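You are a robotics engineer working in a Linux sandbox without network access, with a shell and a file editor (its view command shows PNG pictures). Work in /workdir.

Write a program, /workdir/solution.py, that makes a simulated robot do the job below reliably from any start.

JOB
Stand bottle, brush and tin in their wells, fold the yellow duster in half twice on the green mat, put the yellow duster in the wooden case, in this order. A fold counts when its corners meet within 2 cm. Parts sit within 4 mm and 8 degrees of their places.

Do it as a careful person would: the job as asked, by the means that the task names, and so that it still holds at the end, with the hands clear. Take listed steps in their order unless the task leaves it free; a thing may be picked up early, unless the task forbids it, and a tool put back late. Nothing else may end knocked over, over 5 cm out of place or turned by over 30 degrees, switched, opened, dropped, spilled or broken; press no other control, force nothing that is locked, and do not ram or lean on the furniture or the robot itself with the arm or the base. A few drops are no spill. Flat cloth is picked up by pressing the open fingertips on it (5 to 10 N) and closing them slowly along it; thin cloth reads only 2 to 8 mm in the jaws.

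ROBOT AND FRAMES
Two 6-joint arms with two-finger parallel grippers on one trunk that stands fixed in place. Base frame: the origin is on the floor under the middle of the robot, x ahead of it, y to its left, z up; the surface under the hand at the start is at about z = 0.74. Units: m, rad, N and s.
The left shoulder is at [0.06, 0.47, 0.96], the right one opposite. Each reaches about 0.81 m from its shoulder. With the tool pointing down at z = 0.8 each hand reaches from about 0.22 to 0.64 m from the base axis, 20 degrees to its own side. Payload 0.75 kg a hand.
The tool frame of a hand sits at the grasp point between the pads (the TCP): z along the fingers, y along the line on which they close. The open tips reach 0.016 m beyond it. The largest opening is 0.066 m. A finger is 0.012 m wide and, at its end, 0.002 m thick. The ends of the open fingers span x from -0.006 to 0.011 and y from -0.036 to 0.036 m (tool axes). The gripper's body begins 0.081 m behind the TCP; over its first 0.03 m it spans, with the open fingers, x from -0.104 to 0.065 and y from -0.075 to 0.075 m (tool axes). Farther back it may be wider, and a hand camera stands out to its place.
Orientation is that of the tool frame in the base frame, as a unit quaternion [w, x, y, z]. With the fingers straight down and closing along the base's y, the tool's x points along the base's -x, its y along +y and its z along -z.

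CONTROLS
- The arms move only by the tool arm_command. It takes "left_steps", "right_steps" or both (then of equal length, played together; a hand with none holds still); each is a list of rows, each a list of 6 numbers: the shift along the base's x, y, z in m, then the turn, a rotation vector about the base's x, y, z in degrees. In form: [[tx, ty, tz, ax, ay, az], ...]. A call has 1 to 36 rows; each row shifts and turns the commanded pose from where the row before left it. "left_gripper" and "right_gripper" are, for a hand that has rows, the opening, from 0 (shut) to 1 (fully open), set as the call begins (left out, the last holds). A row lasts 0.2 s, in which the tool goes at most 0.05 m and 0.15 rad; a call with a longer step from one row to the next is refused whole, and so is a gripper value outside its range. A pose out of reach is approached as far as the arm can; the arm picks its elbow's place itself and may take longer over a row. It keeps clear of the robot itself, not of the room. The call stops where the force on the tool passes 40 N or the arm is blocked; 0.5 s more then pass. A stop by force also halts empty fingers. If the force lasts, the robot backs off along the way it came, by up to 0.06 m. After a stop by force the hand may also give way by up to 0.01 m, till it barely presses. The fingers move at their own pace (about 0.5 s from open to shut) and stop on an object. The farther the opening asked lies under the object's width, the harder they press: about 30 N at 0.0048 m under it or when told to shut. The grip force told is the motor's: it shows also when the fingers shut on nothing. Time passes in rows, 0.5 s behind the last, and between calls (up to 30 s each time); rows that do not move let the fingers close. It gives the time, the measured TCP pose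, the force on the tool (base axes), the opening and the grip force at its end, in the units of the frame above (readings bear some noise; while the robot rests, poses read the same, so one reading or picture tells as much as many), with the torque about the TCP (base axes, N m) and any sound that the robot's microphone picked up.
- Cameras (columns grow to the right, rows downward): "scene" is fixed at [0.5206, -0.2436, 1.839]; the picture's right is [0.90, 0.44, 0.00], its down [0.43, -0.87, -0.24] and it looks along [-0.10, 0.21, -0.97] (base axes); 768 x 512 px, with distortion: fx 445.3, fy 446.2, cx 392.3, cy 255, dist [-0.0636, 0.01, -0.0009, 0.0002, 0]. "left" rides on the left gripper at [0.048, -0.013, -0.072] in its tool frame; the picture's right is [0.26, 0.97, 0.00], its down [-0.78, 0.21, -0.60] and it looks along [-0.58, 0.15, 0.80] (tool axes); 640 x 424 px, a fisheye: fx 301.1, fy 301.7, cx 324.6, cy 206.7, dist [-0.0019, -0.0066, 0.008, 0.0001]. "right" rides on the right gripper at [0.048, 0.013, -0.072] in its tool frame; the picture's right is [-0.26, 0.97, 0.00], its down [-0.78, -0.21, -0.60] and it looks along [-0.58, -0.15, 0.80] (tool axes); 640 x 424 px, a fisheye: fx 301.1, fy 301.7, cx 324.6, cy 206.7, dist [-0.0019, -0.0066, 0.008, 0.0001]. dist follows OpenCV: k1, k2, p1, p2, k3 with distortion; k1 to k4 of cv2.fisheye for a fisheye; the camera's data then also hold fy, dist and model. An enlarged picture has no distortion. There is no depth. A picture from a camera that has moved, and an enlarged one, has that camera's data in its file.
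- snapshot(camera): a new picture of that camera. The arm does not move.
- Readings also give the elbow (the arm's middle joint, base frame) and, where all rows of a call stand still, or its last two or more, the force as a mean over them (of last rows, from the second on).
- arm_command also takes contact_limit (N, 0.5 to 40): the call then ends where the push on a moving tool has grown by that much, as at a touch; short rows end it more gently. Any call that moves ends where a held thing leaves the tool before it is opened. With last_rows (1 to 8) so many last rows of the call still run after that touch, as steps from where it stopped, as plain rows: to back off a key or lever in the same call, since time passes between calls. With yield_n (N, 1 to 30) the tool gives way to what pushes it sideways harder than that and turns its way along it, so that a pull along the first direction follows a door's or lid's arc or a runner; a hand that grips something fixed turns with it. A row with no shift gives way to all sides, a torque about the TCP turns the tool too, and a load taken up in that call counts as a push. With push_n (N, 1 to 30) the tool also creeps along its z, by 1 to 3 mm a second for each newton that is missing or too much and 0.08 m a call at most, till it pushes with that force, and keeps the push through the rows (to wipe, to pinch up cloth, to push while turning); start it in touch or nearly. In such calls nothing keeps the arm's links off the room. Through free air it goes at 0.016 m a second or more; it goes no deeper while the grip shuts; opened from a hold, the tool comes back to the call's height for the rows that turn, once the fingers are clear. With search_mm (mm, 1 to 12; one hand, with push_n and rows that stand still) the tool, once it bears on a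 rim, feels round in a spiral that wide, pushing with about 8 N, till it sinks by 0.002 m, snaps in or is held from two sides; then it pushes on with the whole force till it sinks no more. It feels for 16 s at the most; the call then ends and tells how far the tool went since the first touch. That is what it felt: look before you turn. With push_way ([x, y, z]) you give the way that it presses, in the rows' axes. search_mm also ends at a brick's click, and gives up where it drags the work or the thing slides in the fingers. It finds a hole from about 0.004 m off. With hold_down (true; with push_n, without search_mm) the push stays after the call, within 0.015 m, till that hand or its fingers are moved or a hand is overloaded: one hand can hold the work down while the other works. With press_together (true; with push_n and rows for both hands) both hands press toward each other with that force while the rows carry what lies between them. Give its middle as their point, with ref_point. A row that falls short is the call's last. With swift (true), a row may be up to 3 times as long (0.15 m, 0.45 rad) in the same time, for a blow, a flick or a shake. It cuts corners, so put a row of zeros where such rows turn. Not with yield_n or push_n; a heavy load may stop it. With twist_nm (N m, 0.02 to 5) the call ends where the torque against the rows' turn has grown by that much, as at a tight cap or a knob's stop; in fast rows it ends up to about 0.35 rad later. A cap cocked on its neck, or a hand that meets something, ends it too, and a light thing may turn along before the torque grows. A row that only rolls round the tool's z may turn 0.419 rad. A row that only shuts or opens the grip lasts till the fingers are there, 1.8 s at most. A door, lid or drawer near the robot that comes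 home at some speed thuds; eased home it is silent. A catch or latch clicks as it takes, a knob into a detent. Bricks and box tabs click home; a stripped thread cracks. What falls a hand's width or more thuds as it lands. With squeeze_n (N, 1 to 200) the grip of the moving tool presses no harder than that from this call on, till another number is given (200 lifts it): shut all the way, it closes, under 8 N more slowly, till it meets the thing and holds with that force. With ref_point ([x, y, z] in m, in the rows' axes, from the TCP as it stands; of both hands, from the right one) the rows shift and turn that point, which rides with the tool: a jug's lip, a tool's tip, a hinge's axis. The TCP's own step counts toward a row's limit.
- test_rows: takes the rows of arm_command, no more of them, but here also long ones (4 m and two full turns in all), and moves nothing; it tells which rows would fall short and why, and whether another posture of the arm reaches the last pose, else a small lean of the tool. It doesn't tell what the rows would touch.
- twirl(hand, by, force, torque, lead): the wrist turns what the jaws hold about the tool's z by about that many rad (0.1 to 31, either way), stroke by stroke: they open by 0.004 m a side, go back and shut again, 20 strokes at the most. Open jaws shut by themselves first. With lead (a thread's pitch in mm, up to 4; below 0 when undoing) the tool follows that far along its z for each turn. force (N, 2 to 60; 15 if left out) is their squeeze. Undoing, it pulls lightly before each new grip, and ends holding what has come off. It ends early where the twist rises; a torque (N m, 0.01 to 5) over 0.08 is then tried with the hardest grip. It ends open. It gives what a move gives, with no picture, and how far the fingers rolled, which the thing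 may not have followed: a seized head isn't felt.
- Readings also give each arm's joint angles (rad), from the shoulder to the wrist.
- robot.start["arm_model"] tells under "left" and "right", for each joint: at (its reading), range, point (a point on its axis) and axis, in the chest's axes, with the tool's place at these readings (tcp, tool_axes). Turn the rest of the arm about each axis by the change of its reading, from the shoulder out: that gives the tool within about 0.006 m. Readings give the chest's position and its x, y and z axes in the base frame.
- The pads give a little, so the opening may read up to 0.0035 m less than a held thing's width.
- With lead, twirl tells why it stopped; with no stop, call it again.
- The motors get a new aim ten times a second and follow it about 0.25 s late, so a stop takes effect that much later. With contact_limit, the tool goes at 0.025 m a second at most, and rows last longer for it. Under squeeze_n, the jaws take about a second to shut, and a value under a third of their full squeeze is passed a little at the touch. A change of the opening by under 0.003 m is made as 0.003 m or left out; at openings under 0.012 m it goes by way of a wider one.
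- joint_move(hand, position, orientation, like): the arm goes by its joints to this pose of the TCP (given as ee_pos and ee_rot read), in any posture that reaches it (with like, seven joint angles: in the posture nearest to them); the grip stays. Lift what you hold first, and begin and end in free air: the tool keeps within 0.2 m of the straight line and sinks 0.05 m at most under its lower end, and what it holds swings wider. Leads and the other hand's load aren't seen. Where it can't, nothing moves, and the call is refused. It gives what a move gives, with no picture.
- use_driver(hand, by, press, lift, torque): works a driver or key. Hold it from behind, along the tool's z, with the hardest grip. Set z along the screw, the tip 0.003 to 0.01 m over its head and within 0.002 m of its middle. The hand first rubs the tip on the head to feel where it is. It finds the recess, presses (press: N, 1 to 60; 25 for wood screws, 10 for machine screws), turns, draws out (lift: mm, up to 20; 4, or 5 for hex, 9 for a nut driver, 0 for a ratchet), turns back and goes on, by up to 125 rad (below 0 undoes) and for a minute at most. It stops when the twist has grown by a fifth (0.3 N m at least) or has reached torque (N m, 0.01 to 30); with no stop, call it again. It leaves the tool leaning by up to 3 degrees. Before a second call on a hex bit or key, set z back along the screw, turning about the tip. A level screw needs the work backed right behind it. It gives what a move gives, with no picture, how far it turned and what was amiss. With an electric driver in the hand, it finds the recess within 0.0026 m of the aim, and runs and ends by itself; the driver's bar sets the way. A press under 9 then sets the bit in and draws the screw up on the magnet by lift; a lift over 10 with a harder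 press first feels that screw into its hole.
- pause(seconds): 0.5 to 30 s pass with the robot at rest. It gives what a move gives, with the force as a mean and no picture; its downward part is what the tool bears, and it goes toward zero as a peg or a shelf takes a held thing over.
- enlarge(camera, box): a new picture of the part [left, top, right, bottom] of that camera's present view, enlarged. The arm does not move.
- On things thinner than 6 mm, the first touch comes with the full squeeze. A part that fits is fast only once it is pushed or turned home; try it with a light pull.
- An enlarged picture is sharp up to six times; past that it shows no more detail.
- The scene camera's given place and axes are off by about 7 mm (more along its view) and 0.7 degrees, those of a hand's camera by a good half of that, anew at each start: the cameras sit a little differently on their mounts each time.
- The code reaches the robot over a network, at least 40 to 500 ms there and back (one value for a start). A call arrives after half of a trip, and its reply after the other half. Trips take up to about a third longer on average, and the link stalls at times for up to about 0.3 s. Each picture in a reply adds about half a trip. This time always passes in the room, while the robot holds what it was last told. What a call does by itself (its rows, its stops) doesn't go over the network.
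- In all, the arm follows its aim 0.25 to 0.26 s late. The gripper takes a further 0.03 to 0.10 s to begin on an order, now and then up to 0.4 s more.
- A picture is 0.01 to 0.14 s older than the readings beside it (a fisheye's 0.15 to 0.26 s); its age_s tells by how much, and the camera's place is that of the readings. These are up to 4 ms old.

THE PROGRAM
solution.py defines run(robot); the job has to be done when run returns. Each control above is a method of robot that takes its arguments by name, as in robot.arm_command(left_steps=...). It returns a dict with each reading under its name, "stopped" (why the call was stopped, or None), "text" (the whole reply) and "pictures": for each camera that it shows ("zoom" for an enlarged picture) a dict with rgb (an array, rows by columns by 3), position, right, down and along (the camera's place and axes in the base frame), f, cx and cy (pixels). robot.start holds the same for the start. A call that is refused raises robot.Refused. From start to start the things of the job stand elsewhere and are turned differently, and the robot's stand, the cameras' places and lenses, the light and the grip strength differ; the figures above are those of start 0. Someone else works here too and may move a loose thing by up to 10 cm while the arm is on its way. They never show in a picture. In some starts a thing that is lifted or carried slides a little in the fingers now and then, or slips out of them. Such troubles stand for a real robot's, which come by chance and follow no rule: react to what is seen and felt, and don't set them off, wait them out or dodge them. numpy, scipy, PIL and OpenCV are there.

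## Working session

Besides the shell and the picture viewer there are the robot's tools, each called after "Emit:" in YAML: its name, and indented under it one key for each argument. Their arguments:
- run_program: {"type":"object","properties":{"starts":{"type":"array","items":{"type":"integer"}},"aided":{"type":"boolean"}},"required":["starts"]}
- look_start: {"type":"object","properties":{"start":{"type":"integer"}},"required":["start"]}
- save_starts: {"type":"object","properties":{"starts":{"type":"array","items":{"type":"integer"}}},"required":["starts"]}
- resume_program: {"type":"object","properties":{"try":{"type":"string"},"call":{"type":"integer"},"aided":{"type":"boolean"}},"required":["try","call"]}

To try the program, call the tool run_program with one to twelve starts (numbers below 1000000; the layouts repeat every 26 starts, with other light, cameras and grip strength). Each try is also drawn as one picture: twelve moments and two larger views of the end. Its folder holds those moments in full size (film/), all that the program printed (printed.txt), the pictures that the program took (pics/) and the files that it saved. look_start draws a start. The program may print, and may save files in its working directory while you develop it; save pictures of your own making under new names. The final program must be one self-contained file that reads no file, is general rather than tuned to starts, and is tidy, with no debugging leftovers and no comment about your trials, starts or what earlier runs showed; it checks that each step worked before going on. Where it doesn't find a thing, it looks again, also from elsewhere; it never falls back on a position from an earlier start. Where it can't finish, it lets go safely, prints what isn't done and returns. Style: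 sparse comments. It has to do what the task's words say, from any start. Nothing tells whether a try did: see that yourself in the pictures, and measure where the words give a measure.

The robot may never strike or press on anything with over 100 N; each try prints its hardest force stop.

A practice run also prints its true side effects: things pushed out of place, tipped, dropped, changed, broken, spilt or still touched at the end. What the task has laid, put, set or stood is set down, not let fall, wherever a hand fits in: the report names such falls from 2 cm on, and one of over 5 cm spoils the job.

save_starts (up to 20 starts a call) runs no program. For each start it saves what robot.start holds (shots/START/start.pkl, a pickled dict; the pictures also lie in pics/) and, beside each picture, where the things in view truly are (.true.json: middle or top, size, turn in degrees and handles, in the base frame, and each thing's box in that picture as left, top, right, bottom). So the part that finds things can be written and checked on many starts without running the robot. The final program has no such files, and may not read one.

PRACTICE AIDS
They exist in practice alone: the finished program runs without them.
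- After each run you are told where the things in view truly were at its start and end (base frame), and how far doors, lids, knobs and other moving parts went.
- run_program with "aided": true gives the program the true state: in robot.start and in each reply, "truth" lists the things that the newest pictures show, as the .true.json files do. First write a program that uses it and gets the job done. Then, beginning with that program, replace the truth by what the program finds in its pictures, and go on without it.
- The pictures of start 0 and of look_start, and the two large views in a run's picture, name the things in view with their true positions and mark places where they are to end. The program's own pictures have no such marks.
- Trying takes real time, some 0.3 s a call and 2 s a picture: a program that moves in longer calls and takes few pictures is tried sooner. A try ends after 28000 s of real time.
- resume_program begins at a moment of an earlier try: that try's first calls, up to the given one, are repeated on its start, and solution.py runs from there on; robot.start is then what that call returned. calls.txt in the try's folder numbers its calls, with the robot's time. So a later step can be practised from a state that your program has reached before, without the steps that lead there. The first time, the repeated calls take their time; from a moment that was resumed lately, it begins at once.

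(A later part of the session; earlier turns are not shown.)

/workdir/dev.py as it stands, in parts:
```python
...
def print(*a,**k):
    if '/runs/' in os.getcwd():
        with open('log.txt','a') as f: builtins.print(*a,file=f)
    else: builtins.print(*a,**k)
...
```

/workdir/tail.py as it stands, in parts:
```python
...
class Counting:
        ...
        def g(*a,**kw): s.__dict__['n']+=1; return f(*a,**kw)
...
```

```bash
cd /workdir && cat src/g_wells.py; for f in dev.py rs.py tail.py pin.py e37.py e42.py e43.py e44.py p2.py p3.py; do echo "#### $f"; cat $f; done
```

```text
# ---------------------------------------------------------------- the case and its wells

AREA = np.array([[0.17, -0.3, TABLE], [0.82, 0.66, TABLE]])
CASE_BOX = corners_of([0, 0, CASE_HIGH / 2], np.r_[CASE_HALF, CASE_HIGH / 2])
HIGH, HOVER = TABLE + 0.165, INSERT_TOP - FLOOR + 0.006


class Slipped(Trouble):
    pass


class Bench:
    """Where the case and the parts are, and how the left hand moves them."""

    def __init__(self, rig, case):
        self.rig, self.arm, self.case, self.parts = rig, rig.left, case, all_parts()
        self.cloth = []

    def solids(self, but=None):
        return case_solids(self.case) + [p.solid for p in self.parts if p is not but and p.pose is not None]

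    def set_case(self, pose):
        self.case = Pose(at_height(pose.p, TABLE), rot_z(pose.yaw))
        for part in self.parts:
            if part.seated:
                part.pose = self.case @ part.well

    def fit_case(self, pic, guess, spread, held=None):
        filled = [part for part in self.parts if part.seated or part is held]
        for part in filled:
            cover(pic, part.hull(guess @ part.well) if part.seated else part.hull(part.pose))
        return fit_shape(pic, lambda eye: case_shape(eye, [p.name for p in filled if p.seated]), guess, spread, pic.hidden)

    def see_case(self, guess=None):
        """Find the case again from above."""
        self.rig.park()
        for _ in range(3):
            guess = guess or self.case
            pic = self.rig.look(guess @ corners_of([0, 0, 0.015], [0.17, 0.145, 0.015]))
            fit = self.fit_case(pic, guess, level_spread(0.012, 0.1))
            print('case %.2f' % fit.share, mm(fit.pose.p - guess.p)[:2], '%.1f' % np.degrees(fit.pose.yaw))  #dev
            if fit.share > 0.45:
                return self.set_case(fit.pose)
            guess = find_case(self.rig)
        raise Trouble("the case is not in sight")

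    def locate(self, parts):
        """Find loose parts from above; failing that, with the hand's camera from several places."""
        rig, arm = self.rig, self.arm
        rig.park()
        for part in parts:
            part.pose = None
        for view in [None] + [(x, y) for y in (0.25, 0.45, 0.05) for x in (0.3, 0.52)]:
            if view is None:
                pic, (low, high) = rig.look(), AREA
            else:
                point = np.array([*view, TABLE + 0.2])
                rig.travel({arm: arm.reach(point, tool_axes(heading(point - SHOULDER[arm.side])))},
                           grips={arm: FULL_OPEN}, rest=1)
                pic, low, high = arm.look(), np.maximum(point - 0.2, AREA[0]), np.minimum(point + 0.25, AREA[1])
            closer = None if view else lambda pose: rig.look(corners_of(pose.p + UP * 0.04, 0.06))
            keep(pic, f'locate{view}')  #dev
            cover(pic, self.case @ CASE_BOX)
            for part in self.parts:
                if part.pose is not None:
                    cover(pic, part.hull(part.pose))
                elif part in parts:
                    part.pose = part.find(pic, low, high, closer)
                    (view or not part.pose) and print('found', part.name, view, part.pose and mm(part.pose.p)[:2])  #dev
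            if all(part.pose is not None for part in parts):
                return
        raise Trouble("not found: " + ", ".join(part.name for part in parts if part.pose is None))

    def ease(self, poses, width, solids):
        """Over 1 where the poses are well in reach and leave the hand room."""
        free = min(slack(inverse(self.arm.side, pose)) for pose in poses)
        return free - 1 if free < 0 else min(free / 0.15, room(poses, hand_points(width), solids) / 0.008, 1.5)

    def plan(self, part, goal):
        """One grasp that suits both places: the part's pose at each, and the hand's on it."""
        solids, plans = self.solids(part), []
        for tilt in np.radians([0, 8, 16, 24, 32, 40, -8, -16]):
            hand, ends = part.grasp(tilt), []
            for place, width in ((part.pose, part.width + 0.02), (goal, part.width + 0.002)):
                options = []
                for turn in part.turns():
                    pose = place @ turn @ hand
                    way = UP if place is goal else -pose.R[:, 2]
                    ease = self.ease([pose + way * d for d in (0, 0.02, 0.05)], width, solids)
                    options.append((ease - 0.08 * abs(inverse(self.arm.side, pose)[5]), place @ turn))
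                ends.append(max(options, key=lambda option: option[0]))
            eases = sorted(ease for ease, _ in ends)
            plans.append((eases[0] + 0.3 * eases[1] - 0.8 * abs(tilt), eases[0], ends[0][1], ends[1][1], hand))
        best = max(plans, key=lambda plan: plan[0])
        print(part.name, '%.1f/%.0f' % (best[1], np.degrees(np.arcsin(best[4].R[0, 2]))))  #dev
        return best[1:]

    def sight(self, part, near, shift):
        """The standing part as the hand's camera sees it, or None."""
        pic = self.arm.look()
        fit = part.fit(pic, near, np.hstack([np.diag(level_spread(shift, 8 * shift)), sway(pic, near, 0.003, 0.006)]))
        self.n = getattr(self, 'n', 0) + 1; keep(pic, f'{part.name}{self.n:02d}_see', near=(near.p, near.R))  #dev
        (fit.share < .5 or norm(fit.pose.p - near.p) > .007) and print('see %.2f' % fit.share, mm(fit.pose.p - near.p, near.yaw))  #dev
        if fit.share < 0.42 or fit.count < 20:
            return None
        middle = fit.pose @ (UP * part.hold)
        return Pose(middle - UP * part.hold, near.R if part.round else rot_z(fit.pose.yaw))

    def take(self, part, goal):
        """Pick the part up. Returns its pose at the goal and the hand's pose on it."""
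        rig, arm = self.rig, self.arm
        opening = min(part.width + 0.024, FULL_OPEN)
        for _ in range(5):
            _, place, to, hand = self.plan(part, goal)
            back = -(place @ hand).R[:, 2]
            above = back * (HIGH - (place @ hand).p[2]) / back[2]
            rig.travel({arm: place @ hand + above}, grips={arm: FULL_OPEN}, rest=1)
            seen = self.sight(part, place, 0.007)
            if seen is not None and norm(seen.p - place.p) < 0.025:
                place = Pose(at_height(seen.p, TABLE), seen.R)
                arm.follow([place @ hand + back * (part.height + 0.035 - part.hold)], 0.025, rest=1)
                seen = self.sight(part, place, 0.003)
            if seen is not None and norm(seen.p - place.p) < 0.015:
                place = seen
                arm.follow([place @ hand + back * (part.height + 0.025 - part.hold), place @ hand], 0.012,
                           grips={arm: opening}, rest=1)
                place = self.sight(part, place, 0.001) or place
                rig.settle({arm: place @ hand}, 0.003, 1)
                arm.grip(0, 5)
                print('shut %.1f' % (arm.width * 1e3), mm(arm.pose.p - (place @ hand).p, place.yaw))  #dev
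                if -0.005 < arm.width - part.width < 0.002:
                    shift = (place.inv() @ arm.pose.p - hand.p) * [1, 0, 1]
                    return to, hand + shift
                arm.grip(opening, 3)
            arm.follow([arm.aim + back * (HIGH - arm.aim.p[2]) / back[2]], 0.02)
            self.locate([part])
        raise Trouble(f"the {part.name} could not be picked up")

    def glide(self, poses, step, **options):
        """Straight lines for the hand, which turns the way its joints allow."""
        arm, path = self.arm, []
        arm.rebase()
        start, q = arm.aim.p, arm.q
        for pose in poses:
            goal = inverse(arm.side, pose)
            n = int(max(norm(pose.p - start) / step, np.abs(goal - q).max() / 0.13)) + 1
            path += [inverse(arm.side, Pose(start + (pose.p - start) * t, forward(arm.side, q + (goal - q) * t).R))
                     for t in np.linspace(0, 1, n + 1)[1:]]
            start, q = pose.p, goal
        return self.rig.play({arm: path}, **options)

    def check_hold(self, part):
        if self.arm.width < part.width - 0.008:
            raise Slipped(f"the {part.name} slipped out of the hand")

    def carry(self, part, to, hand, least):
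        """Bring the part over its goal on the lowest way that has room."""
        arm, start, end, solids = self.arm, self.arm.pose, to @ hand, self.solids(part)
        points = np.vstack([hand_points(part.width), hand.inv() @ part.points])
        a, b = (inverse(arm.side, pose) for pose in (start, end))
        turned = forward(arm.side, (a + b) / 2).R
        ways = []
        for height in np.arange(least, 0.125, 0.02):
            z = TABLE + hand.p[2] + height
            for aside in (0, 0.06, -0.06, 0.11, -0.11):
                via = (start.p + end.p) / 2 + np.cross(UP, unit(end.p - start.p)) * aside
                way = [Pose(at_height(p, z), R) for p, R in ((start.p, start.R), (via, turned), (end.p, end.R))]
                if slack(inverse(arm.side, way[1])) > 0.02 or not aside:
                    gap = room([p.toward(q, t) for p, q in zip(way, way[1:]) for t in np.linspace(0.1, 0.9, 9)], points, solids)
                    ways.append((min(gap, 0.013) - 0.05 * height - 0.005 * abs(aside), way))
        way = max(ways, key=lambda option: option[0])[1]
        self.rig.lift([arm], way[0].p[2] - start.p[2], holding=True)
        self.check_hold(part)
        self.glide(way[1:], 0.025, holding=True, rest=1)
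        print('carried', mm(way[0].p - start.p)[2], '%.1f' % (arm.width * 1e3))  #dev
        self.check_hold(part)

    def in_hand(self, part, pic, hand):
        """The hand's pose on the held part: between the jaws it can only slide and swivel."""
        pose, (x, y, z) = pic.tool @ hand.inv(), pic.tool.R.T
        turn = lambda axis: np.r_[np.cross(axis, pose.p - pic.tool.p), axis]
        spread = np.array([np.r_[x * 0.003, 0, 0, 0], np.r_[y * 0.0007, 0, 0, 0], np.r_[z * 0.004, 0, 0, 0],
                           turn(x) * 0.004, turn(y) * 0.1, turn(z) * 0.006]).T
        fit = part.fit(pic, pose, spread)
        self.share = fit.share  #dev
        return fit.pose.inv() @ pic.tool if fit.share > 0.45 else hand

    def release(self, part, gap):
        arm = self.arm
        arm.grip(part.width + gap, 4)
        arm.q = arm.joints
        arm.follow([arm.aim + UP * 0.004, arm.aim + UP * 0.025], 0.008, free=False)
        back = -arm.aim.R[:, 2]
        arm.follow([arm.aim + back * (part.height + 0.01 - part.hold)], 0.02, grips={arm: FULL_OPEN}, rest=1)

    def rise(self):
        self.arm.follow([Pose(at_height(self.arm.aim.p, max(HIGH, self.arm.aim.p[2])), self.arm.aim.R)])

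    def put_aside(self, part, spot):
        arm = self.arm
        to, hand = self.take(part, Pose(spot))
        self.carry(part, to, hand, 0.02)
        hand = self.in_hand(part, arm.look(), hand)
        arm.follow([to @ hand + UP * 0.01, to @ hand - UP * 0.001], 0.008, holding=True, rest=1)
        self.release(part, 0.012)
        self.rise()
        part.pose = to

    def over_well(self, part, case, hand):
        """From one picture: the case, the hand's pose on the part, and the part's pose in its well."""
        self.check_hold(part)
        pic = self.arm.look()
        self.n += 1; keep(pic, f'{part.name}{self.n:02d}_over', case=(case.p, case.R), hand=(hand.p, hand.R))  #dev
        hand = self.in_hand(part, pic, hand)
        part.pose = pic.tool @ hand.inv()
        well = case @ part.well
        spread = np.hstack([sway(pic, case, 0.003, 0.006), np.diag(level_spread(0.003, 0.01))])
        spread[:3, -1] = 0.02 * np.cross(UP, case.p - well.p)
        spread[5, -1] = 0.02
        fit = self.fit_case(pic, case, spread, part)
        self.info = '%.1f/%.1f/%d' % (self.share, fit.share, fit.count)  #dev
        case = fit.pose if fit.share > 0.4 and fit.count > 25 else case
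        return case, hand, part.like(case @ part.well, part.pose)

    def corner_first(self, part, seat, hand):
        """Dip the tilted part's low corner into the well, walk it to the wall in light touches, and set it upright."""
        arm, way = self.arm, self.case.R @ unit(np.array([-1.0, -1.0, 0]))

        def held(tilt, shift, depth):
            R = rot(np.cross(UP, way) * tilt) @ seat.R
            height = INSERT_TOP - FLOOR - depth - (part.points @ R.T)[:, 2].min()
            return Pose(seat.p + way * shift + UP * height, R) @ hand

        depth = -0.004
        self.depth = []  #dev
        arm.rebase()
        for shift in np.linspace(-0.005, 0.005, 5):
            deeper = np.clip(depth + 0.007, 0.008, 0.016)
            arm.follow([held(0.22, shift, depth - 0.0015), held(0.22, shift, deeper)], 0.004, free=False, holding=True)
            depth = deeper + arm.aim.p[2] - arm.pose.p[2]
            self.depth.append(round(depth * 1e3))  #dev
            arm.q = arm.joints
        arm.follow([held(0.22, 0.004, depth - 0.001), held(0.08, 0.003, depth - 0.001), held(0, 0.001, depth),
                    held(0, 0, max(depth + 0.003, 0.014))], 0.003, free=False, holding=True, rest=1)

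    def insert(self, part):
        arm = self.arm
        to, hand = self.take(part, self.case @ part.well)
        self.carry(part, to, hand, 0.04)
        case, hand, seat = self.over_well(part, self.case, hand)
        for _ in range(4):
            for _ in range(3):
                self.glide([seat @ hand + UP * HOVER], 0.01, holding=True, rest=1)
                case, hand, seat = self.over_well(part, case, hand)
                if norm(seat.p + UP * HOVER - part.pose.p) < 0.005:
                    break
            t0 = mm(seat.p - part.pose.p),  #dev
            self.corner_first(part, seat, hand)
            case, hand, seat = self.over_well(part, case, hand)
            miss = seat.inv() @ part.pose
            print(*t0, self.depth, '>', mm(miss.p), '%.0f' % np.degrees(miss.lean))  #dev
            if miss.p[2] < 0.0045 and miss.lean < 0.09:
                break
            self.rig.lift([arm], 0.03, holding=True)
        self.release(part, 0.005)
        part.seated = True
        self.set_case(self.case)
        self.rise()

    def swept(self, goal, points):
        return np.min([Solid(self.case.toward(goal, t), CASE_HALF, 1).distance(points) for t in np.linspace(0, 1, 12)], 0)

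    def in_the_way(self, goal):
        gaps = [(part, *(self.swept(g, part.pose @ part.points).min() for g in (goal, self.case)))
                for part in self.parts if not part.seated]
        return [part for part, gap, now in gaps if gap < min(0.03, now - 0.004)]

    def working_place(self):
        """A place for the case with all wells in easy reach and few parts in the way."""
        places = [Pose([x, y, TABLE]) for x in np.arange(0.36, self.case.p[0] + 0.02, 0.02)
                  for y in np.arange(self.case.p[1], 0.4, 0.02)]
        return min(places, key=lambda place: len(self.in_the_way(place)) + 2 * norm(place.p - self.case.p)
                   + 30 * max(0, norm((place @ self.parts[-1].well.p - SHOULDER[self.arm.side])[:2]) - 0.595))
< truncated lines 286-303 >
...ss(self.case.R @ point, way)[2])
                lean = max(np.arccos(-pose.R[2, 2]) for pose in poses)
                options.append((min(ease, 1) - 6 * lever - 2 * lean - 0.05 * abs(inverse(arm.side, poses[0])[5]), poses))
        poses = max(options, key=lambda option: option[0])[1]
        rig.travel({arm: Pose(at_height(poses[0].p, HIGH), poses[0].R)}, grips={arm: FULL_OPEN})
        arm.follow([poses[0] + UP * 0.06], rest=1)
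        pic = arm.look()
        fit = self.fit_case(pic, self.case, sway(pic, self.case, 0.005, 0.012))
        print('wall %.2f' % fit.share, mm((fit.pose @ self.case.inv() @ poses[0]).p - poses[0].p), mm(self.case.inv() @ poses[0].p)[:2])  #dev
        if fit.share < 0.4:
            self.rise()
            return self.see_case()
        shift = fit.pose @ (self.case.inv() @ poses[0].p) - poses[0].p
        poses = [pose + shift * [1, 1, 0] for pose in poses]
        arm.follow([poses[0] + UP * 0.03, poses[0]], 0.015, grips={arm: opening}, rest=1)
        arm.grip(0, 4)
        if 0.002 < arm.width < 0.011:
            arm.follow(poses[1:], 0.012, free=False, rest=1)
            for _ in range(2):
                rig.nudge({arm: (poses[-1].p - arm.pose.p) * [1, 1, 0]})
        before, after = (Pose(pose.p * [1, 1, 0], rot_z(heading(pose.R[:, 1]))) for pose in (poses[0], arm.pose))
        arm.grip(0.02, 3)
        rig.lift([arm], 0.04)
        self.rise()
        self.see_case(after @ before.inv() @ self.case)
#### dev.py
import os, builtins
def print(*a,**k):
    if '/runs/' in os.getcwd():
        with open('log.txt','a') as f: builtins.print(*a,file=f)
    else: builtins.print(*a,**k)
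START=int(os.getcwd().split('start')[-1]) if '/runs/' in os.getcwd() else 0
np.set_printoptions(precision=3,suppress=True,linewidth=200)
import pickle, json
def dump(tag,arm,goal=None):
    r=arm.pose; s=''
    if goal is not None: g=goal.gap(r); s=f'err {np.round(g[:3]*1e3,1)} {np.round(np.degrees(g[3:]),1)}'
    print(tag,arm.side[0],'t',arm.rig.state['t'],r.p.round(4),s,'F',arm.reading('force'),'w',arm.width,arm.rig.state['stopped'] or '')
def thing(r,name,key='centre'):
    return next((t for t in r['truth'] if t['name']==name and key in t),None)
def cube(c,r):
    return np.array(c)+np.array([[a,b,d] for a in(-1,1) for b in(-1,1) for d in(-1,1)])*r
def load(path):
    p=json.load(open(path+'.json')); p['rgb']=cv2.imread(path+'.png')[...,::-1].copy(); return Picture(p)
def save_state(rig,case,name='state.pkl',**more):
    o=rig.overview
    pickle.dump(dict(arms=[(a.offsets,a.mount_error,a.mount.p,a.mount.R) for a in rig.arms],case=(case.p,case.R),view=(o.pose.p,o.pose.R),start=rig.robot.start,**more),open(name,'wb'))
def restore(robot,path):
    d=pickle.load(open(path,'rb')); now=robot.start; robot.start=d['start']; rig=Rig(robot); robot.start=now
    rig.state=robot.pause(seconds=.5)
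    for a,(o,m,p,R) in zip(rig.arms,d['arms']):
        a.offsets,a.mount_error,a.mount=o,m,Pose(p,R); a.resync()
    rig.overview.pose=Pose(*d['view'])
    return rig,Pose(*d['case']),d
def surveyed(robot):
    rig=Rig(robot); rig.park(); f=f'/workdir/cache/{START}.pkl'
    if os.path.exists(f):
        d=pickle.load(open(f,'rb'))
        for a,(o,m,p,R) in zip(rig.arms,d['arms']):
            a.q=a.q+o-a.offsets; a.offsets,a.mount_error=o,m
        rig.overview.pose=Pose(*d['view']); return rig,Pose(*d['case'])
    sv=Survey(rig,find_case(rig)); sv.run(); save_state(rig,sv.case); return rig,sv.case
def true_corners(rig):
    t=thing(rig.robot.enlarge(camera='scene',box=rig.overview.box(cube(getattr(rig,'where',[.42,.05,TABLE]),[.25,.35,0]))),'yellow duster'); rig.true=np.array(t['own_corners']); return rig.true
def mm(v,yaw=0): return (np.asarray(v)@rot_z(yaw)*1e3).round().astype(int).tolist()
def gaps(rig,tag,yaw,pairs):
    k=true_corners(rig); d=k[:,None]-k; open('marks.txt','a').write(f'{tag.split()[0]}:{rig.robot.n} '); print(tag,[mm(k[i]-k[j],yaw) for i,j in pairs],*(['max %.0f/%.0f'%(norm(d[...,:2]).max()*1e3,norm(d).max()*1e3)] if len(pairs)>2 else []))
def keep(pic,name,**more):
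    pickle.dump(dict(pic=pic.__dict__|dict(rgb=pic.rgb,pose=(pic.pose.p,pic.pose.R),told=None,tool=(pic.tool.p,pic.tool.R) if hasattr(pic,'tool') else None),**more),open(name+'.pkl','wb'))
def fetch(path):
    d=pickle.load(open(path,'rb')); p=Picture.__new__(Picture); p.__dict__.update(d['pic']); p.pose=p.told=Pose(*p.pose); p.tool=p.tool and Pose(*p.tool); return p,d
def slide(rig,case,goal):
    L=rig.left; way=case.R.T@unit(goal-case.p); best=None
    for w in (way,-way):
        p=w/np.abs(w[:2]/(CASE_HALF-WALL/2)).max()
        side=0 if abs(p[0])>CASE_HALF[0]-WALL else 1
        p[1-side]=np.clip(p[1-side],*[(-.105,.045),(-.08,.08)][1-side])
        d=norm(case@p-SHOULDER['left'])
        if best is None or d<best[0]: best=d,p,side
    _,p,side=best; R=tool_axes(case.yaw+[-np.pi/2,0][side]); p=case@p+UP*.013
    P=L.reach(p,R); rig.travel({L:P+UP*.1},grips={L:.035}); L.follow([P+UP*.03,P],.02); L.grip(0,4)
    L.follow([L.reach(p+(goal-case.p)*t,R) for t in np.linspace(0,1,5)[1:]],.015,free=False); L.grip(.03,3); L.follow([L.aim+UP*.1],free=False)
NAMES=dict(bottle='fluid bottle',brush='record brush',tin='putty tin',case='wooden case')
def tcase(r):
    t=thing(r,'wooden case','top')
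    if t: R=rot_z(np.radians(t['yaw']+90)); return Pose(np.array(t['top'])+R@[.029,0,-.005],R)
def tpose(t,name):
    return Pose(np.array(t['centre'])-UP*t['size'][2]/2,rot_z(np.radians(t['yaw']+90*(name=='case'))))
def check(b,part):
    r=b.rig.robot.snapshot(camera='left')
    if 'truth' not in r: return ''
    t,c=thing(r,NAMES[part.name]),tcase(r)
    return 'T%s/%d'%(mm((c@part.well).p-tpose(t,part.name).p),t['tilt']) if t and c else 'T?'
ALL=[(0,3),(1,3),(2,3)]
def cloth_ready(robot):
    rig,case=surveyed(robot); b=Bench(rig,case); b.parts=[]; b.see_case=lambda guess=None: b.set_case(guess or b.case)
    b.slide(Pose([.40,.52,TABLE])); del b.see_case
    return rig,b
#### rs.py
def resumed(robot):
    d=pickle.load(open(f'/workdir/cache/{START}.pkl','rb')); now=robot.start; robot.start=d['start']; rig=Rig(robot); robot.start=now
    rig.state=robot.pause(seconds=.5)
    for a,(o,m,p,R) in zip(rig.arms,d['arms']):
        a.offsets,a.mount_error,a.mount=o,m,Pose(p,R); a.resync()
    rig.overview.pose=Pose(*d['view']); return rig
def aim_at(arm,eye,target,roll=0):
    along=unit(target-eye); best=None
    for r in np.linspace(-np.pi,np.pi,25):
        right=unit(np.cross(along,UP)); R=np.array([right,np.cross(along,right),along]).T@rot_z(r)
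        P=Pose(eye,R)@arm.camera.inv(); sc=min(slack(inverse(arm.side,P)),.2)-.05*abs(r)+min(0,(P@hand_points(.066))[:,2].min()-TABLE-.03)*20
        if best is None or sc>best[0]: best=sc,P
    return best[1]
def variant():
    f='/workdir/counter'; n=int(open(f).read()); open(f,'w').write(str(n+1)); return n
#### tail.py

_run=run
class Counting:
    def __init__(s,r): s.__dict__.update(r=r,n=0)
    def __setattr__(s,k,v): setattr(s.r,k,v)
    def __getattr__(s,k):
        f=getattr(s.r,k)
        if k in ('start','Refused'): return f
        def g(*a,**kw): s.__dict__['n']+=1; return f(*a,**kw)
        return g
def run(robot):
    import traceback
    try: _run(Counting(robot))
    except Exception as e: print('EXC',repr(e),[(f.name,f.lineno) for f in traceback.extract_tb(e.__traceback__)[-3:]])
#### pin.py
def cpose(arm,p,v,w,lean,fwd,turn):
    L=rot(np.cross(v,UP)*lean); return arm.reach(p-L@v*w/2,L@tool_axes(heading(v)+turn*np.pi/2,fwd))
def pinch(d,arm,edge,v,depth,lean,fwd,turn,press=.004,extra=.0005,tag='p'):
    rig=d.rig; width=depth+.012
    clamp=lambda p,w: cpose(arm,p,v,w,lean,fwd,turn)
    rig.travel({arm: clamp(edge + v * (depth - 0.01) + UP * 0.05, width)}, grips={arm: width}, rest=1)
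    outline = d.outline(arm, edge)
    point = edge + v * (depth - ((outline and outline.edge(edge, -v, 0.015)) or 0))
    rig.land({arm: clamp(point + UP * width * np.sin(lean), width)}, press)
    log=[]; last=width; l0=arm.pose.R[2,1]
    for opening in [*np.arange(width-.005, 0.008, -.005), 0.0]:
        ahead = (point - arm.tip) @ v - max(opening, 0.004) / 2 + 0.001
        st=rig.nudge({arm: v * np.clip(ahead, 0, 0.005)-UP*(extra+(last-opening)/2*np.sin(lean))*(opening>.012)}, 1, 1); last=opening
        st2=rig.nudge({arm: np.zeros(3)},1,0,grips={arm:opening})
        if (st or st2) and opening>.01: rig.nudge({arm:-UP*.011},2,1)
        log.append('%.0f:%.1f:%.0f%s'%(arm.width*1e3,(arm.tip[2]-TABLE)*1e3,arm.reading('force')[2],'!'*bool(st or st2)))
    rig.nudge({arm: np.zeros(3)}, 2, 0); arm.resync(); print(*log,'lean %.2f'%abs(l0),'W %.1f'%(arm.width*1e3),mm(arm.tip-point,heading(v))[:2])
    return point,clamp
#### e37.py
def run(robot):
    rig,b=cloth_ready(robot); d=Duster(rig); L,R=rig.arms; b.see_case(); d.V=[2,3,10,22,0,13,5,28,7,29,36,39,48,16,25,8,24,6,14,34].index(START); print('V',d.V%2)
    yaw,k=d.overview(np.array([.5,-.17,TABLE]),.33).box(0)
    below,yaw=d.first_fold(k,yaw)
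    yaw,k=d.overview((below[L]+below[R])/2+flat(yaw)*.06,.22).box(yaw)
    G,s,v=d.second_fold(k[1],k[0]); m=G+(v-s)*.065
    o=d.overview(m,.12); gaps(rig,'MAT',heading(s),ALL); keep(rig.look(cube(m,[.11,.11,0])),'mat',true=rig.true)
    yaw,k=o.box(heading(s)); rig.where=[.45,.3,TABLE]
    d.stow(k,yaw,b.case); rig.park(L); rig.travel({R:Pose([.35,-.1,.9],tool_axes(.5))}); keep(rig.look(cube(b.case.p,[.17,.17,0])),'case')
#### e42.py
def run(robot):
    rig=resumed(robot); d=Duster(rig); L,R=rig.arms; rig.where=[.45,.25,TABLE]; V=variant()
    yaw,k=d.overview(np.array([.5,.08,TABLE]),.15).box(.5); gaps(rig,'0',yaw,ALL); keep(rig.look(cube(k.mean(0),[.11,.11,0])),'mat',true=rig.true)
    case=Pose([.40,.52,TABLE])
    d.stow(k,yaw,case,*[(.055,.026,.17),(.04,.022,.17),(.055,.026,.4)][V%3]); rig.park(L); keep(rig.look(cube(case.p,[.14,.14,0])),'case'); rig.travel({R:Pose([.35,-.1,.9],tool_axes(.5))})
#### e43.py
def pinch(d,edge,v,depth,tilt,press,fwd=0,extra=.0005):
    rig,arm=d.rig,d.rig.left; width=depth+.012; d.skew=0
    def clamp(p,w):
        lean=rot(np.cross(v,UP)*tilt); return arm.reach(p-lean@v*w/2,lean@tool_axes(heading(v)+np.pi/2,fwd))
    rig.travel({arm: clamp(edge + v * (depth - 0.01) + UP * 0.05, width)}, grips={arm: width}, rest=1)
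    outline = d.outline(arm, edge)
    point = edge + v * (depth - ((outline and outline.edge(edge, -v, 0.02)) or 0))
    rig.land({arm: clamp(point + UP * width * np.sin(tilt), width)}, press)
    log=[]; last=width
    for opening in [*np.arange(width-.005, 0.008, -.005), 0.0]:
        ahead = (point - arm.tip) @ v - max(opening, 0.004) / 2 + 0.001
        st=rig.nudge({arm: v * np.clip(ahead, 0, 0.005)-UP*(extra+(last-opening)/2*np.sin(tilt))*(opening>.012)}, 1, 1); last=opening
        st2=rig.nudge({arm: np.zeros(3)},1,0,grips={arm:opening})
        if (st or st2) and opening>.01: rig.nudge({arm:-UP*.011},2,1)
        log.append('%.0f:%.1f:%.0f%s'%(arm.width*1e3,(arm.tip[2]-TABLE)*1e3,arm.reading('force')[2],'!'*bool(st)+'?'*bool(st2)))
    rig.nudge({arm: np.zeros(3)}, 2, 0); arm.resync(); print(*log,'lean %.2f'%abs(arm.pose.R[2,1]))
    keep(arm.look(),'shut3'); gaps(rig,'shut %.1f'%(arm.width*1e3),heading(v)+np.pi/2,ALL)
    arm.follow([clamp(point - v * 0.005 + UP * 0.02,0), clamp(point - v * 0.025 + UP * 0.04,0)],0.01, free=False, holding=True, rest=1)
    keep(arm.look(),'up3'); k=true_corners(rig); print('Z',mm(k[:,2][:,None]*UP-UP*TABLE)[::1].__repr__().replace('0, 0, ',''))
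    arm.follow([clamp(point - v * 0.06 + UP * 0.03,0),clamp(point - v * 0.08 + UP * 0.012,0)],.01,rest=1); arm.grip(.022,5); arm.follow([arm.aim+UP*.02,arm.aim+UP*.07],.01); gaps(rig,'end',heading(v)+np.pi/2,ALL)
def run(robot):
    rig=resumed(robot); d=Duster(rig); L,R=rig.arms; rig.where=[.45,.15,TABLE]; V=variant()
    yaw,k=d.overview(np.array([.5,.08,TABLE]),.15).box(.5)
    s,v=flat(yaw),flat(yaw-np.pi/2)
    a=[(.026,.17,.004),(.026,.1,.004),(.034,.12,.004),(.02,.15,.004)][V%4]; print('V',a)
    pinch(d,k[3]-s*.055,v,*a)
    rig.park(L); rig.travel({R:Pose([.35,-.1,.9],tool_axes(.5))})
#### e44.py
def run(robot):
    rig,case=surveyed(robot); d=Duster(rig); L,R=rig.arms; rig.where=[.5,-.15,TABLE]
    var=[(.025,.04,.3),(.025,.08,.3),(.025,.15,.3),(.018,.06,.3),(.034,.05,.3),(.025,.06,0),(.025,.0,.3),(.025,.25,.3)]
    for i,a in enumerate(var):
        yaw,k=d.overview(np.array([.5,-.17,TABLE]),.33).box(0); c=1-i%2; v=flat(yaw); side=flat(yaw+np.pi/2)
        k0=true_corners(rig).copy(); print('V',a,'AB'[c])
        point,clamp=pinch(d,R,k[c]+side*(.03 if c else -.03),v,*a,1); k1=true_corners(rig).copy()
        R.follow([clamp(point+UP*.02,0),clamp(point+v*.005+UP*.035,0)],.01,free=False,rest=1); keep(R.look(),f'up{i}'); k2=true_corners(rig).copy()
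        R.follow([clamp(point+UP*.012,0),clamp(point+UP*.004,0)],.008,rest=1); R.grip(.022,4); R.follow([R.aim+UP*.02,R.aim+UP*.06],.01,rest=1); keep(R.look(),f'end{i}')
        k3=true_corners(rig); print('shut',mm((k1-k0)[c],yaw),'up',mm((k2-k0)[c],yaw),'end',mm((k3-k0)[c],yaw),mm((k3-k0)[3-c],yaw)[:2])
    rig.travel({R:Pose([.35,-.1,.9],tool_axes(.5))})
#### p2.py
def run(robot):
    rig,case=surveyed(robot); b=Bench(rig,case); b.see_case(); b.locate(b.parts)
    goal=b.working_place(); print('work',mm(goal.p)[:2])
    def retry(f,p):
        for _ in range(3):
            try: return f()
            except Slipped as e:
                print('SLIPPED',check(b,p)); b.arm.grip(.066,2); b.rise(); b.locate([p])
    for p in b.in_the_way(goal): retry(lambda:b.put_aside(p,b.free_spot(p,goal)),p)
    b.slide(goal)
    for p in b.parts: retry(lambda:b.insert(p),p)
    rig.park()

    r=robot.snapshot(camera='scene'); c=tcase(r); print('END',[(mm((c@p.well).p-tpose(t,p.name).p)[2],t['tilt']) for p in b.parts for t in [thing(r,NAMES[p.name])] if t and c])
#### p3.py
def run(robot):
    rig,case=surveyed(robot); b=Bench(rig,case); b.see_case(); b.locate(b.parts); home=b.case
    goal=b.working_place()
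    def retry(f,p):
        for _ in range(3):
            try: return f()
            except Slipped as e:
                print('SLIPPED',check(b,p)); b.arm.grip(.066,2); b.rise(); b.locate([p])
    for p in b.in_the_way(goal): retry(lambda:b.put_aside(p,b.free_spot(p,goal)),p)
    b.slide(goal)
    for p in b.parts: retry(lambda:b.insert(p),p)
    print('PARTS')
    b.slide(Pose([.5,.53,TABLE],rot_z(EIGHTH)))
    d=Duster(rig); L,R=rig.arms
    yaw,k=d.overview(np.array([.5,-.17,TABLE]),.33).box(0)
    below,yaw=d.first_fold(k,yaw); gaps(rig,'e1',yaw,[(0,3),(1,2)])
    yaw,k=d.overview((below[L]+below[R])/2+flat(yaw)*.06,.22).box(yaw)
    G,s,v=d.second_fold(k[1],k[0]); m=G+(v-s)*.062; gaps(rig,'e2',heading(s),ALL)
    d.pat(G,unit(s-v)); o=d.overview(m,.11); gaps(rig,'pat',heading(s),ALL)
    yaw,k=o.box(heading(s)); rig.where=[.45,.3,TABLE]
    d.stow(k[3],unit(k[3]-k[1]),b.case); rig.park(); gaps(rig,'CASE',0,ALL); keep(rig.look(cube(b.case.p,[.17,.17,0])),'case')
    b.slide(home); gaps(rig,'HOME',0,ALL)
```

```bash
cd /workdir && sed -n 280,308p src/g_wells.py; cat lg.py sp.py rg.py; ls runs | tail -5; python3 lg.py 093 wall,case,at,off,moved,land,astride,scoop,STOP,below,own,h1,up2,out,pin,blunt,G,F,V,turned,up,in,iron
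```

```text
    def working_place(self):
        """A place for the case with all wells in easy reach and few parts in the way."""
        places = [Pose([x, y, TABLE]) for x in np.arange(0.36, self.case.p[0] + 0.02, 0.02)
                  for y in np.arange(self.case.p[1], 0.4, 0.02)]
        return min(places, key=lambda place: len(self.in_the_way(place)) + 2 * norm(place.p - self.case.p)
                   + 30 * max(0, norm((place @ self.parts[-1].well.p - SHOULDER[self.arm.side])[:2]) - 0.595))

    def free_spot(self, part, goal):
        spots = np.array([[x, y, TABLE] for x in np.arange(0.3, 0.56, 0.02) for y in np.arange(0.15, 0.6, 0.02)])
        gap = np.min([self.swept(goal, spots)] + [p.solid.distance(spots) for p in self.parts if p is not part], 0)
        return spots[(norm(spots - part.pose.p) + 10 * (0.085 - gap).clip(0)).argmin()]

    def slide(self, goal):
        """Slide the case along the table by its wall."""
        rig, arm = self.rig, self.arm
        way, opening, options = unit(goal.p - self.case.p), 0.03, []
        loose = [p.solid for p in self.parts if not p.seated]
        inside = [p.solid for p in self.parts if p.seated] + self.cloth
        for point, along, _ in zip(*rectangle(CASE_HALF - WALL / 2, 0.014, 0.015, 0.025)):
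            for facing_way in (along, -along) if point[0] < INSERT_X - 0.02 else ():
                poses = [arm.reach(place @ point, tool_axes(place.yaw + heading(facing_way)), quiet=True)
                         for place in (self.case.toward(goal, t) for t in np.linspace(0, 1, 6))]
                ease = min(self.ease(poses, opening, loose), self.ease(poses[:1], opening, inside))
                lever = abs(np.cross(self.case.R @ point, way)[2])
                lean = max(np.arccos(-pose.R[2, 2]) for pose in poses)
                options.append((min(ease, 1) - 6 * lever - 2 * lean - 0.05 * abs(inverse(arm.side, poses[0])[5]), poses))
        poses = max(options, key=lambda option: option[0])[1]
        rig.travel({arm: Pose(at_height(poses[0].p, HIGH), poses[0].R)}, grips={arm: FULL_OPEN})
        arm.follow([poses[0] + UP * 0.06], rest=1)
import sys,re,glob,os
run=sys.argv[1]; skip=tuple(sys.argv[2].split(',')) if len(sys.argv)>2 and sys.argv[2] else ('@',); after=sys.argv[3] if len(sys.argv)>3 else None
for d in sorted(glob.glob(f'runs/{run}_start*'),key=lambda d:int(d.split('start')[1])):
    out=[]; L=[l.strip() for l in open(d+'/log.txt')]
    if after: L=L[L.index(after)+1:] if after in L else L[-3:]
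    for l in L:
        if l.startswith(skip): continue
        l=l.replace(', ',',').replace('],[',';').replace('[','').replace(']','').replace("'",'')
        out.append(l[:230] if not l.startswith('STOP') else l[:45])
    print(d.split('start')[1]+' '+'|'.join(out))
import sys,glob; exec(open('base.py').read())
run,cols,w=sys.argv[1],int(sys.argv[2]),int(sys.argv[3]); ims=[]
for a in sys.argv[4:]:
    s,n=a.split(':'); f=sorted(glob.glob(f'runs/{run}_start{s}/{n}.pkl'))
    if not f: continue
    p,d=fetch(f[-1]); im=((p.rgb/255.)**.8*255).astype(np.uint8); cv2.putText(im,s+os.path.basename(f[-1])[:-4],(5,20),0,.7,(255,255,255),2); ims.append(im)
sheet(ims,cols,w)
import re,glob,sys,ast,numpy as np
np.set_printoptions(precision=1,suppress=True,linewidth=200)
def nums(l): return [float(x) for x in re.findall(r'-?\d+\.?\d*',l)]
rows=[]
for r in sys.argv[1:]:
  for d in sorted(glob.glob(f'runs/{r}_start*'),key=lambda d:int(d.split('start')[1])):
    L=[l.strip() for l in open(d+'/log.txt')]; g=lambda p:[l[len(p):] for l in L if l.startswith(p)]
    try:
        G=nums(g('G ')[-1]); sh=nums(g('shift ')[-1])[-2:]; dep=nums(g('dep ')[-1]); st=nums(g('stair ')[-1]); tip=np.array(nums(g('tip ')[-1])); held=np.array(nums(g('held ')[-1])[:9]).reshape(3,3); e2=np.array(nums(g('e2 ')[-1])[:9]).reshape(3,3); M=np.array(nums(g('MAT ')[-1])[:9]).reshape(3,3)
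    except Exception as e: continue
    t=tip[:2]-G[:2]; f=M[1:,:2].mean(0)
    print(r,d.split('start')[1].rjust(2),'sh',sh,'dep',dep,'st',st,'tip',t,'held-t',held[1:,:2].mean(0)-t,'z',held[1:,2],'e2-t',e2[1:,:2].mean(0)-t,'fin-t',f-t,'B-C',(M[1]-M[2])[:2])
    rows.append(np.r_[sh,dep,st[:2],t,f-t])
X=np.array(rows); ok=np.abs(X[:,4:6]).max(1)<25; X=X[ok]
for name,cols in dict(none=[],shift=[0],shift2=[0,1],dep=[2,3],sd=[0,2,3],st=[4,5],tip=[6,7],all=[0,1,2,3,4,5,6,7]).items():
    A=np.c_[np.ones(len(X)),X[:,cols]]; c=np.linalg.lstsq(A,X[:,-2:],rcond=None)[0]; res=X[:,-2:]-A@c
    print(name,np.sqrt((res**2).sum(0)/(len(X)-A.shape[1])),c.T.round(2).tolist())
110_start2
111_start2
112_start2
113_start0
113_start3
0 e1 5,3,12;5,18,1|stair 18,-5,1|dep 20,-4|shift -7,5 -7,4|held 8,-3,9;-21,-32,31;-17,-28,46 max 41/57|tip -18,-47,29|e2 5,-5,13;-11,-18,24;-4,-28,26 max 28/38|MAT 9,-3,4;-5,-8,14;4,-24,11 max 24/27|shut 1.4 10,4,3;-9,-7,18;6,-13,11 max 22/27|CASE 17,8,1;-69,220,14;-63,213,11 max 230/231
2 e1 -3,1,11;-6,12,1|stair 12,6,1|dep 23,-3|shift -13,6 -13,6|held 3,9,5;-33,-33,54;-24,-27,50 max 55/74|tip -31,-35,35|e2 2,8,6;5,-2,12;-2,-8,9 max 16/17|MAT 1,10,3;4,1,5;-4,1,6 max 10/10|shut 1.7 3,9,5;7,-3,8;-3,3,14 max 12/15|CASE 13,-7,4;0,-20,30;-25,199,5 max 220/222
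3 e1 2,-2,7;4,3,3|stair 3,-4,3|dep 22,-1|shift -11,6 -11,6|held 4,-1,4;-28,-35,52;-22,-31,55 max 48/69|tip -22,-35,37|e2 4,-1,5;-3,3,14;0,-9,15 max 12/17|MAT 5,0,3;0,5,10;1,-6,5 max 11/12|shut 2.0 6,-1,0;-5,0,8;-4,-10,3 max 13/13|CASE 5,-5,1;6,6,18;-7,184,-17 max 189/190
5 e1 0,-19,7;-3,-5,9|stair -5,3,9|dep 23,-3|shift -17,8 -17,9|held -13,9,7;-38,-38,53;-38,-35,55 max 54/76|tip -40,-34,32|e2 -15,10,1;7,26,8;-5,18,3 max 27/28|MAT -16,12,1;5,27,7;-11,23,3 max 27/28|shut 2.0 -14,13,6;5,14,14;-10,5,20 max 19/23|CASE 22,13,25;-15,208,12;-34,210,14 max 213/214
7 e1 3,-4,18;-11,34,0|stair 34,11,0|dep 20,-5|shift -11,7 -9,5|held -8,10,15;-33,-32,40;-24,-24,46 max 50/61|tip -28,-35,31|e2 -8,10,14;-27,-18,20;-15,-23,24 max 34/38|MAT -6,13,11;-20,-17,9;-10,-20,12 max 33/33|shut 2.2 -4,13,12;-20,-11,11;-8,-15,16 max 28/28|CASE 13,-3,15;-25,11,36;-33,144,9 max 154/154
10 e1 -4,-1,11;9,37,3|stair 37,-9,3|dep 24,0|shift -16,9 -16,10|held 3,6,5;-110,-90,14;-35,-30,53 max 149/149|tip -30,-25,33|e2 3,5,7;-111,-91,14;-26,-9,44 max 149/149|MAT 2,9,5;-115,-89,14;-29,11,21 max 153/153|shut 2.9 4,7,5;-116,-84,14;-20,-7,19 max 151/151|CASE 14,-1,2;-51,41,30;-45,220,24 max 229/230
13 e1 -8,-7,7;7,3,9|stair 3,-7,9|dep 23,-1|shift -5,3 -5,3|held 0,10,5;-25,-31,42;-17,-26,47 max 48/61|tip -17,-26,29|e2 1,9,1;6,-4,23;-1,-9,16 max 18/26|MAT 0,11,0;8,4,10;-1,0,9 max 12/15|shut 2.7 1,7,8;15,-6,12;10,-8,13 max 19/20|CASE -1,15,0;8,10,11;-1,12,14 max 15/18
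22 e1 3,-4,2;1,11,5|stair 11,-1,5|dep 23,0|shift -15,7 -14,7|held -1,3,0;-33,-31,42;-30,-27,48 max 47/63|tip -34,-27,29|e2 -1,4,0;-8,24,6;-12,5,24 max 25/27|MAT -2,5,0;-8,24,10;-12,13,8 max 25/27|shut 1.9 0,3,0;-8,15,15;-10,7,21 max 17/24|CASE 12,4,5;-12,189,-11;-12,190,-10 max 190/190
28 e1 -5,-5,5;11,6,1|stair 7,-11,1|dep 22,2|shift -6,5 -6,4|held -4,10,6;-21,-30,44;-19,-26,52 max 44/61|tip -20,-33,36|e2 -4,10,6;-6,-7,18;-6,-12,12 max 22/23|MAT 0,8,1;-1,-4,7;-4,-4,8 max 12/14|shut 2.9 1,5,14;4,-6,12;1,-6,18 max 11/19|CASE -3,14,0;-2,3,8;-5,5,10 max 14/14
36 e1 -7,-16,1;2,-3,4|stair -3,-2,4|dep 21,1|shift -13,8 -12,7|held -9,14,0;-36,-32,59;-31,-33,57 max 53/79|tip -25,-27,35|e2 -11,16,0;5,7,8;-1,5,8 max 19/20|MAT -11,17,0;5,9,6;-2,8,6 max 20/20|shut 1.6 -10,9,0;7,1,9;-4,4,21 max 19/22|CASE 18,13,6;20,6,20;9,217,11 max 217/218
```

```bash
cd /workdir && python3 sp.py 093 5 380 0:mat 2:mat 3:mat 5:mat 7:mat 10:mat 13:mat 22:mat 28:mat 36:mat
```

```text
(no output)
```

View /workdir/v/a.png

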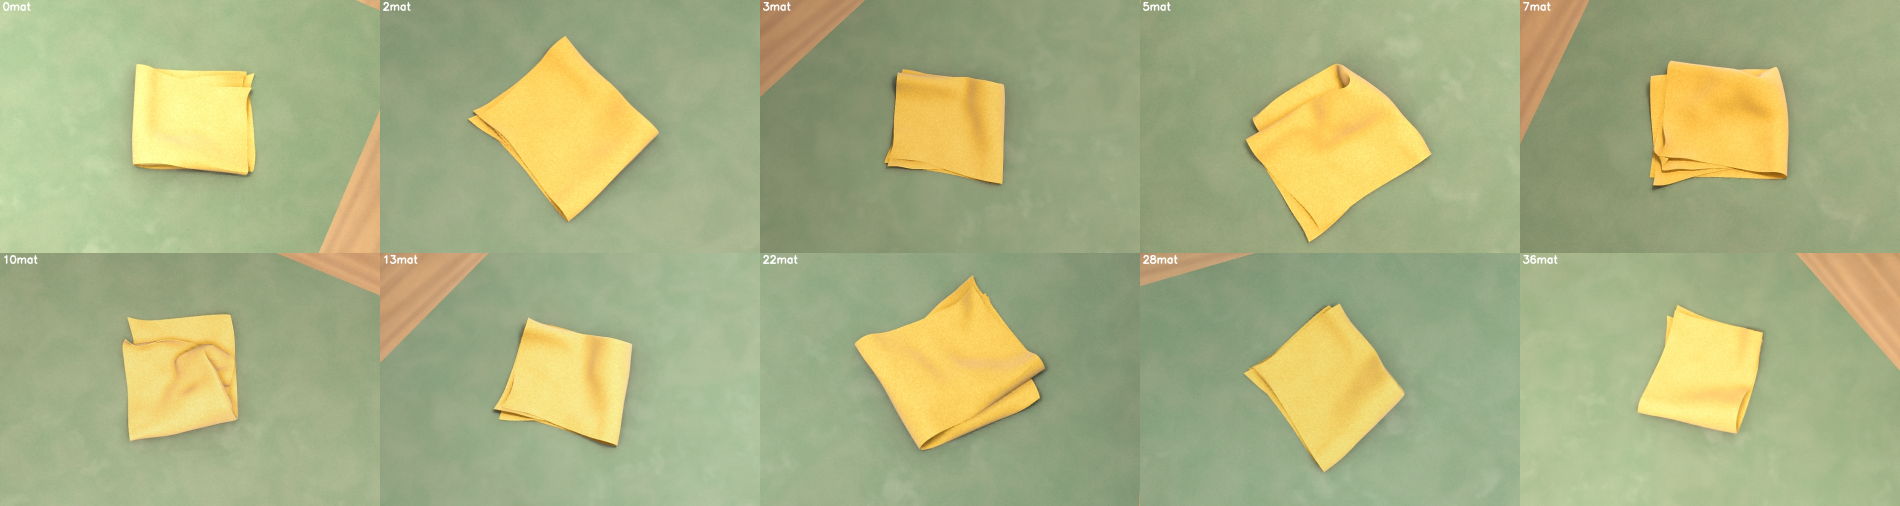

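```bash
cd /workdir && cat > r1.py <<'E'
import re,glob,sys
for r in sys.argv[1:]:
  for d in sorted(glob.glob(f'runs/{r}_start*'),key=lambda d:int(d.split('start')[1])):
    L=[l.strip() for l in open(d+'/log.txt')]; g=lambda p:[l[len(p):].replace(', ',',').replace('],[',';').replace('[','').replace(']','').replace("'",'') for l in L if l.startswith(p)]
    i=next((i for i,l in enumerate(L) if l.startswith('at ')),None)
    if i is None: continue
    land=[l for l in L[:i] if l.startswith('land')]
    print(r,d.split('start')[1].rjust(2),'|'.join(['at '+g('at ')[0],g('scoop ')[0],'h1 '+(g('h1 ')or[''])[0],'e1 '+(g('e1 ')or[''])[0],' '.join(re.findall(r'F-?\d+',land[-1])),'%d'%len(land),(g('astride ')+['',''])[1]]))
E
python3 r1.py 082 091 093
```

```text
082  0 at 24,2;24,5|-0:1.9,-1:1.2|h1 8,-4,18;9,8,16|e1 3,-4,11;4,4,3|F6 F15|1|0.00 0.14
082  2 at 25,-1;26,5|1:6.8,-1:5.5|h1 4,-6,14;2,4,11|e1 -3,-6,4;1,6,1|F14|2|0.00 0.14
082  3 at 25,1;26,-2|-0:1.7,0:9.2|h1 5,-9,15;11,7,14|e1 1,-8,9;-6,8,10|F14|2|0.00 0.14
082  5 at 23,-5;22,0|3:1.2,-1:2.4|h1 7,-10,14;-3,3,16|e1 -3,-9,8;-6,4,6|F7 F16|1|0.00 0.14
082  7 at 26,-4;24,13|1:1.8,-1:4.2|h1 4,-3,18;5,5,12|e1 -4,-9,10;0,8,1|F25|2|0.00 0.14
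082 10 at 24,-1;22,-1|1:1.9,-0:2.2|h1 1,-4,13;1,1,16|e1 -2,-3,0;-5,8,3|F9 F14|1|0.00 0.14
082 13 at 25,-1;22,1|2:1.7,0:1.7|h1 -1,-4,15;7,4,10|e1 -2,-3,3;2,7,3|F8 F18|1|0.00 0.14
082 22 at 27,-4;23,-2|2:2.2,-0:1.9|h1 2,-6,10;7,4,18|e1 3,-2,3;4,3,3|F13 F14|1|0.00 0.14
082 28 at 26,-1;22,1|1:3.4,-2:1.8|h1 2,-7,9;11,2,18|e1 -1,-8,1;11,1,5|F10 F12|1|0.00 0.14
082 29 at 26,1;22,-6|-1:1.7,0:7.6|h1 7,-5,16;8,6,13|e1 1,-3,4;7,3,4|F6 F17|1|0.00 0.14
091  0 at 23,-1;22,9|-0:1.9,-0:1.7|h1 4,-2,14;4,1,13|e1 -3,-5,14;-2,2,2|F7 F19|1|0.00 0.14
091  2 at 23,-2;25,3|2:6.3,-1:4.2|h1 3,-5,11;7,5,8|e1 -3,-6,3;6,4,1|F16|2|0.00 0.14
091  3 at 26,3;22,-2|-1:2.0,-0:1.7|h1 3,-4,13;10,7,19|e1 4,0,11;-3,12,4|F12|2|0.00 0.14
091  5 at 24,-4;24,2|2:1.0,-1:2.0|h1 8,-12,16;3,1,7|e1 -4,-12,10;-3,7,4|F6 F15|1|0.00 0.14
091  7 at 26,-11;23,6|1:2.2,-1:3.2|h1 2,-2,17;5,2,10|e1 -4,-5,11;-1,6,2|F9|2|0.00 0.14
091 10 at 22,-3;21,8|1:2.2,-0:4.2|h1 4,-2,17;8,2,2|e1 -2,-4,5;0,8,2|F9 F18|1|0.00 0.14
091 13 at 26,-2;25,0|1:1.9,0:8.4|h1 3,-8,10;3,2,13|e1 0,2,2;-5,15,6|F13|3|0.00 0.14
091 22 at 25,-8;25,1|2:1.6,-0:1.6|h1 0,-4,9;1,5,21|e1 1,2,2;-7,12,2|F11 F12|1|0.00 0.14
091 28 at 28,0;22,4|1:1.8,-2:1.9|h1 3,-9,10;11,2,9|e1 2,-10,3;14,1,6|F10|2|0.00 0.14
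091 29 at 24,4;22,-4|-1:1.0,0:1.7|h1 9,-6,19;4,3,18|e1 0,-6,9;1,7,5|F8 F18|1|0.00 0.14
091 36 at 27,-3;21,5|-1:2.0,0:2.0|h1 6,-7,14;2,5,8|e1 -1,-12,3;-1,3,8|F9 F14|1|0.00 0.14
091 39 at 25,-6;22,4|1:1.9,1:1.7|h1 -1,-5,6;4,5,9|e1 -5,-4,4;-1,7,2|F13 F21|1|0.00 0.14
093  0 at 23,1;25,12|-0:1.9,-1:1.7|h1 5,0,14;6,4,13|e1 5,3,12;5,18,1|F26|2|0.00 0.14
093  2 at 22,-5;26,4|2:1.7,-1:1.7|h1 -1,-4,16;6,8,8|e1 -3,1,11;-6,12,1|F16|2|0.00 0.14
093  3 at 25,2;22,-2|-1:1.7,0:2.0|h1 9,-6,17;7,6,16|e1 2,-2,7;4,3,3|F10 F20|1|0.00 0.14
093  5 at 25,-4;22,2|3:1.2,-1:2.0|h1 8,-11,16;12,7,26|e1 0,-19,7;-3,-5,9|F8 F17|1|0.00 0.14
093  7 at 27,-7;21,12|1:2.2,-1:3.0|h1 4,-7,25;-11,34,0|e1 3,-4,18;-11,34,0|F7|2|0.00 0.14
093 10 at 22,-6;20,2|1:1.9,-0:1.0|h1 -5,-4,11;4,-1,10|e1 -4,-1,11;9,37,3|F10 F16|1|0.00 0.14
093 13 at 26,-3;22,0|1:1.7,0:8.0|h1 1,-7,10;3,4,19|e1 -8,-7,7;7,3,9|F19|2|0.00 0.14
093 22 at 27,-5;23,-3|2:1.9,0:1.6|h1 2,-7,9;9,6,11|e1 3,-4,2;1,11,5|F9 F11|1|0.00 0.14
093 28 at 25,0;23,5|1:7.2,-2:7.8|h1 -3,-6,11;16,7,8|e1 -5,-5,5;11,6,1|F14|2|0.00 0.14
093 36 at 25,-8;23,5|-1:2.0,-0:2.0|h1 4,-7,14;2,3,9|e1 -7,-16,1;2,-3,4|F14|2|0.00 0.14
```

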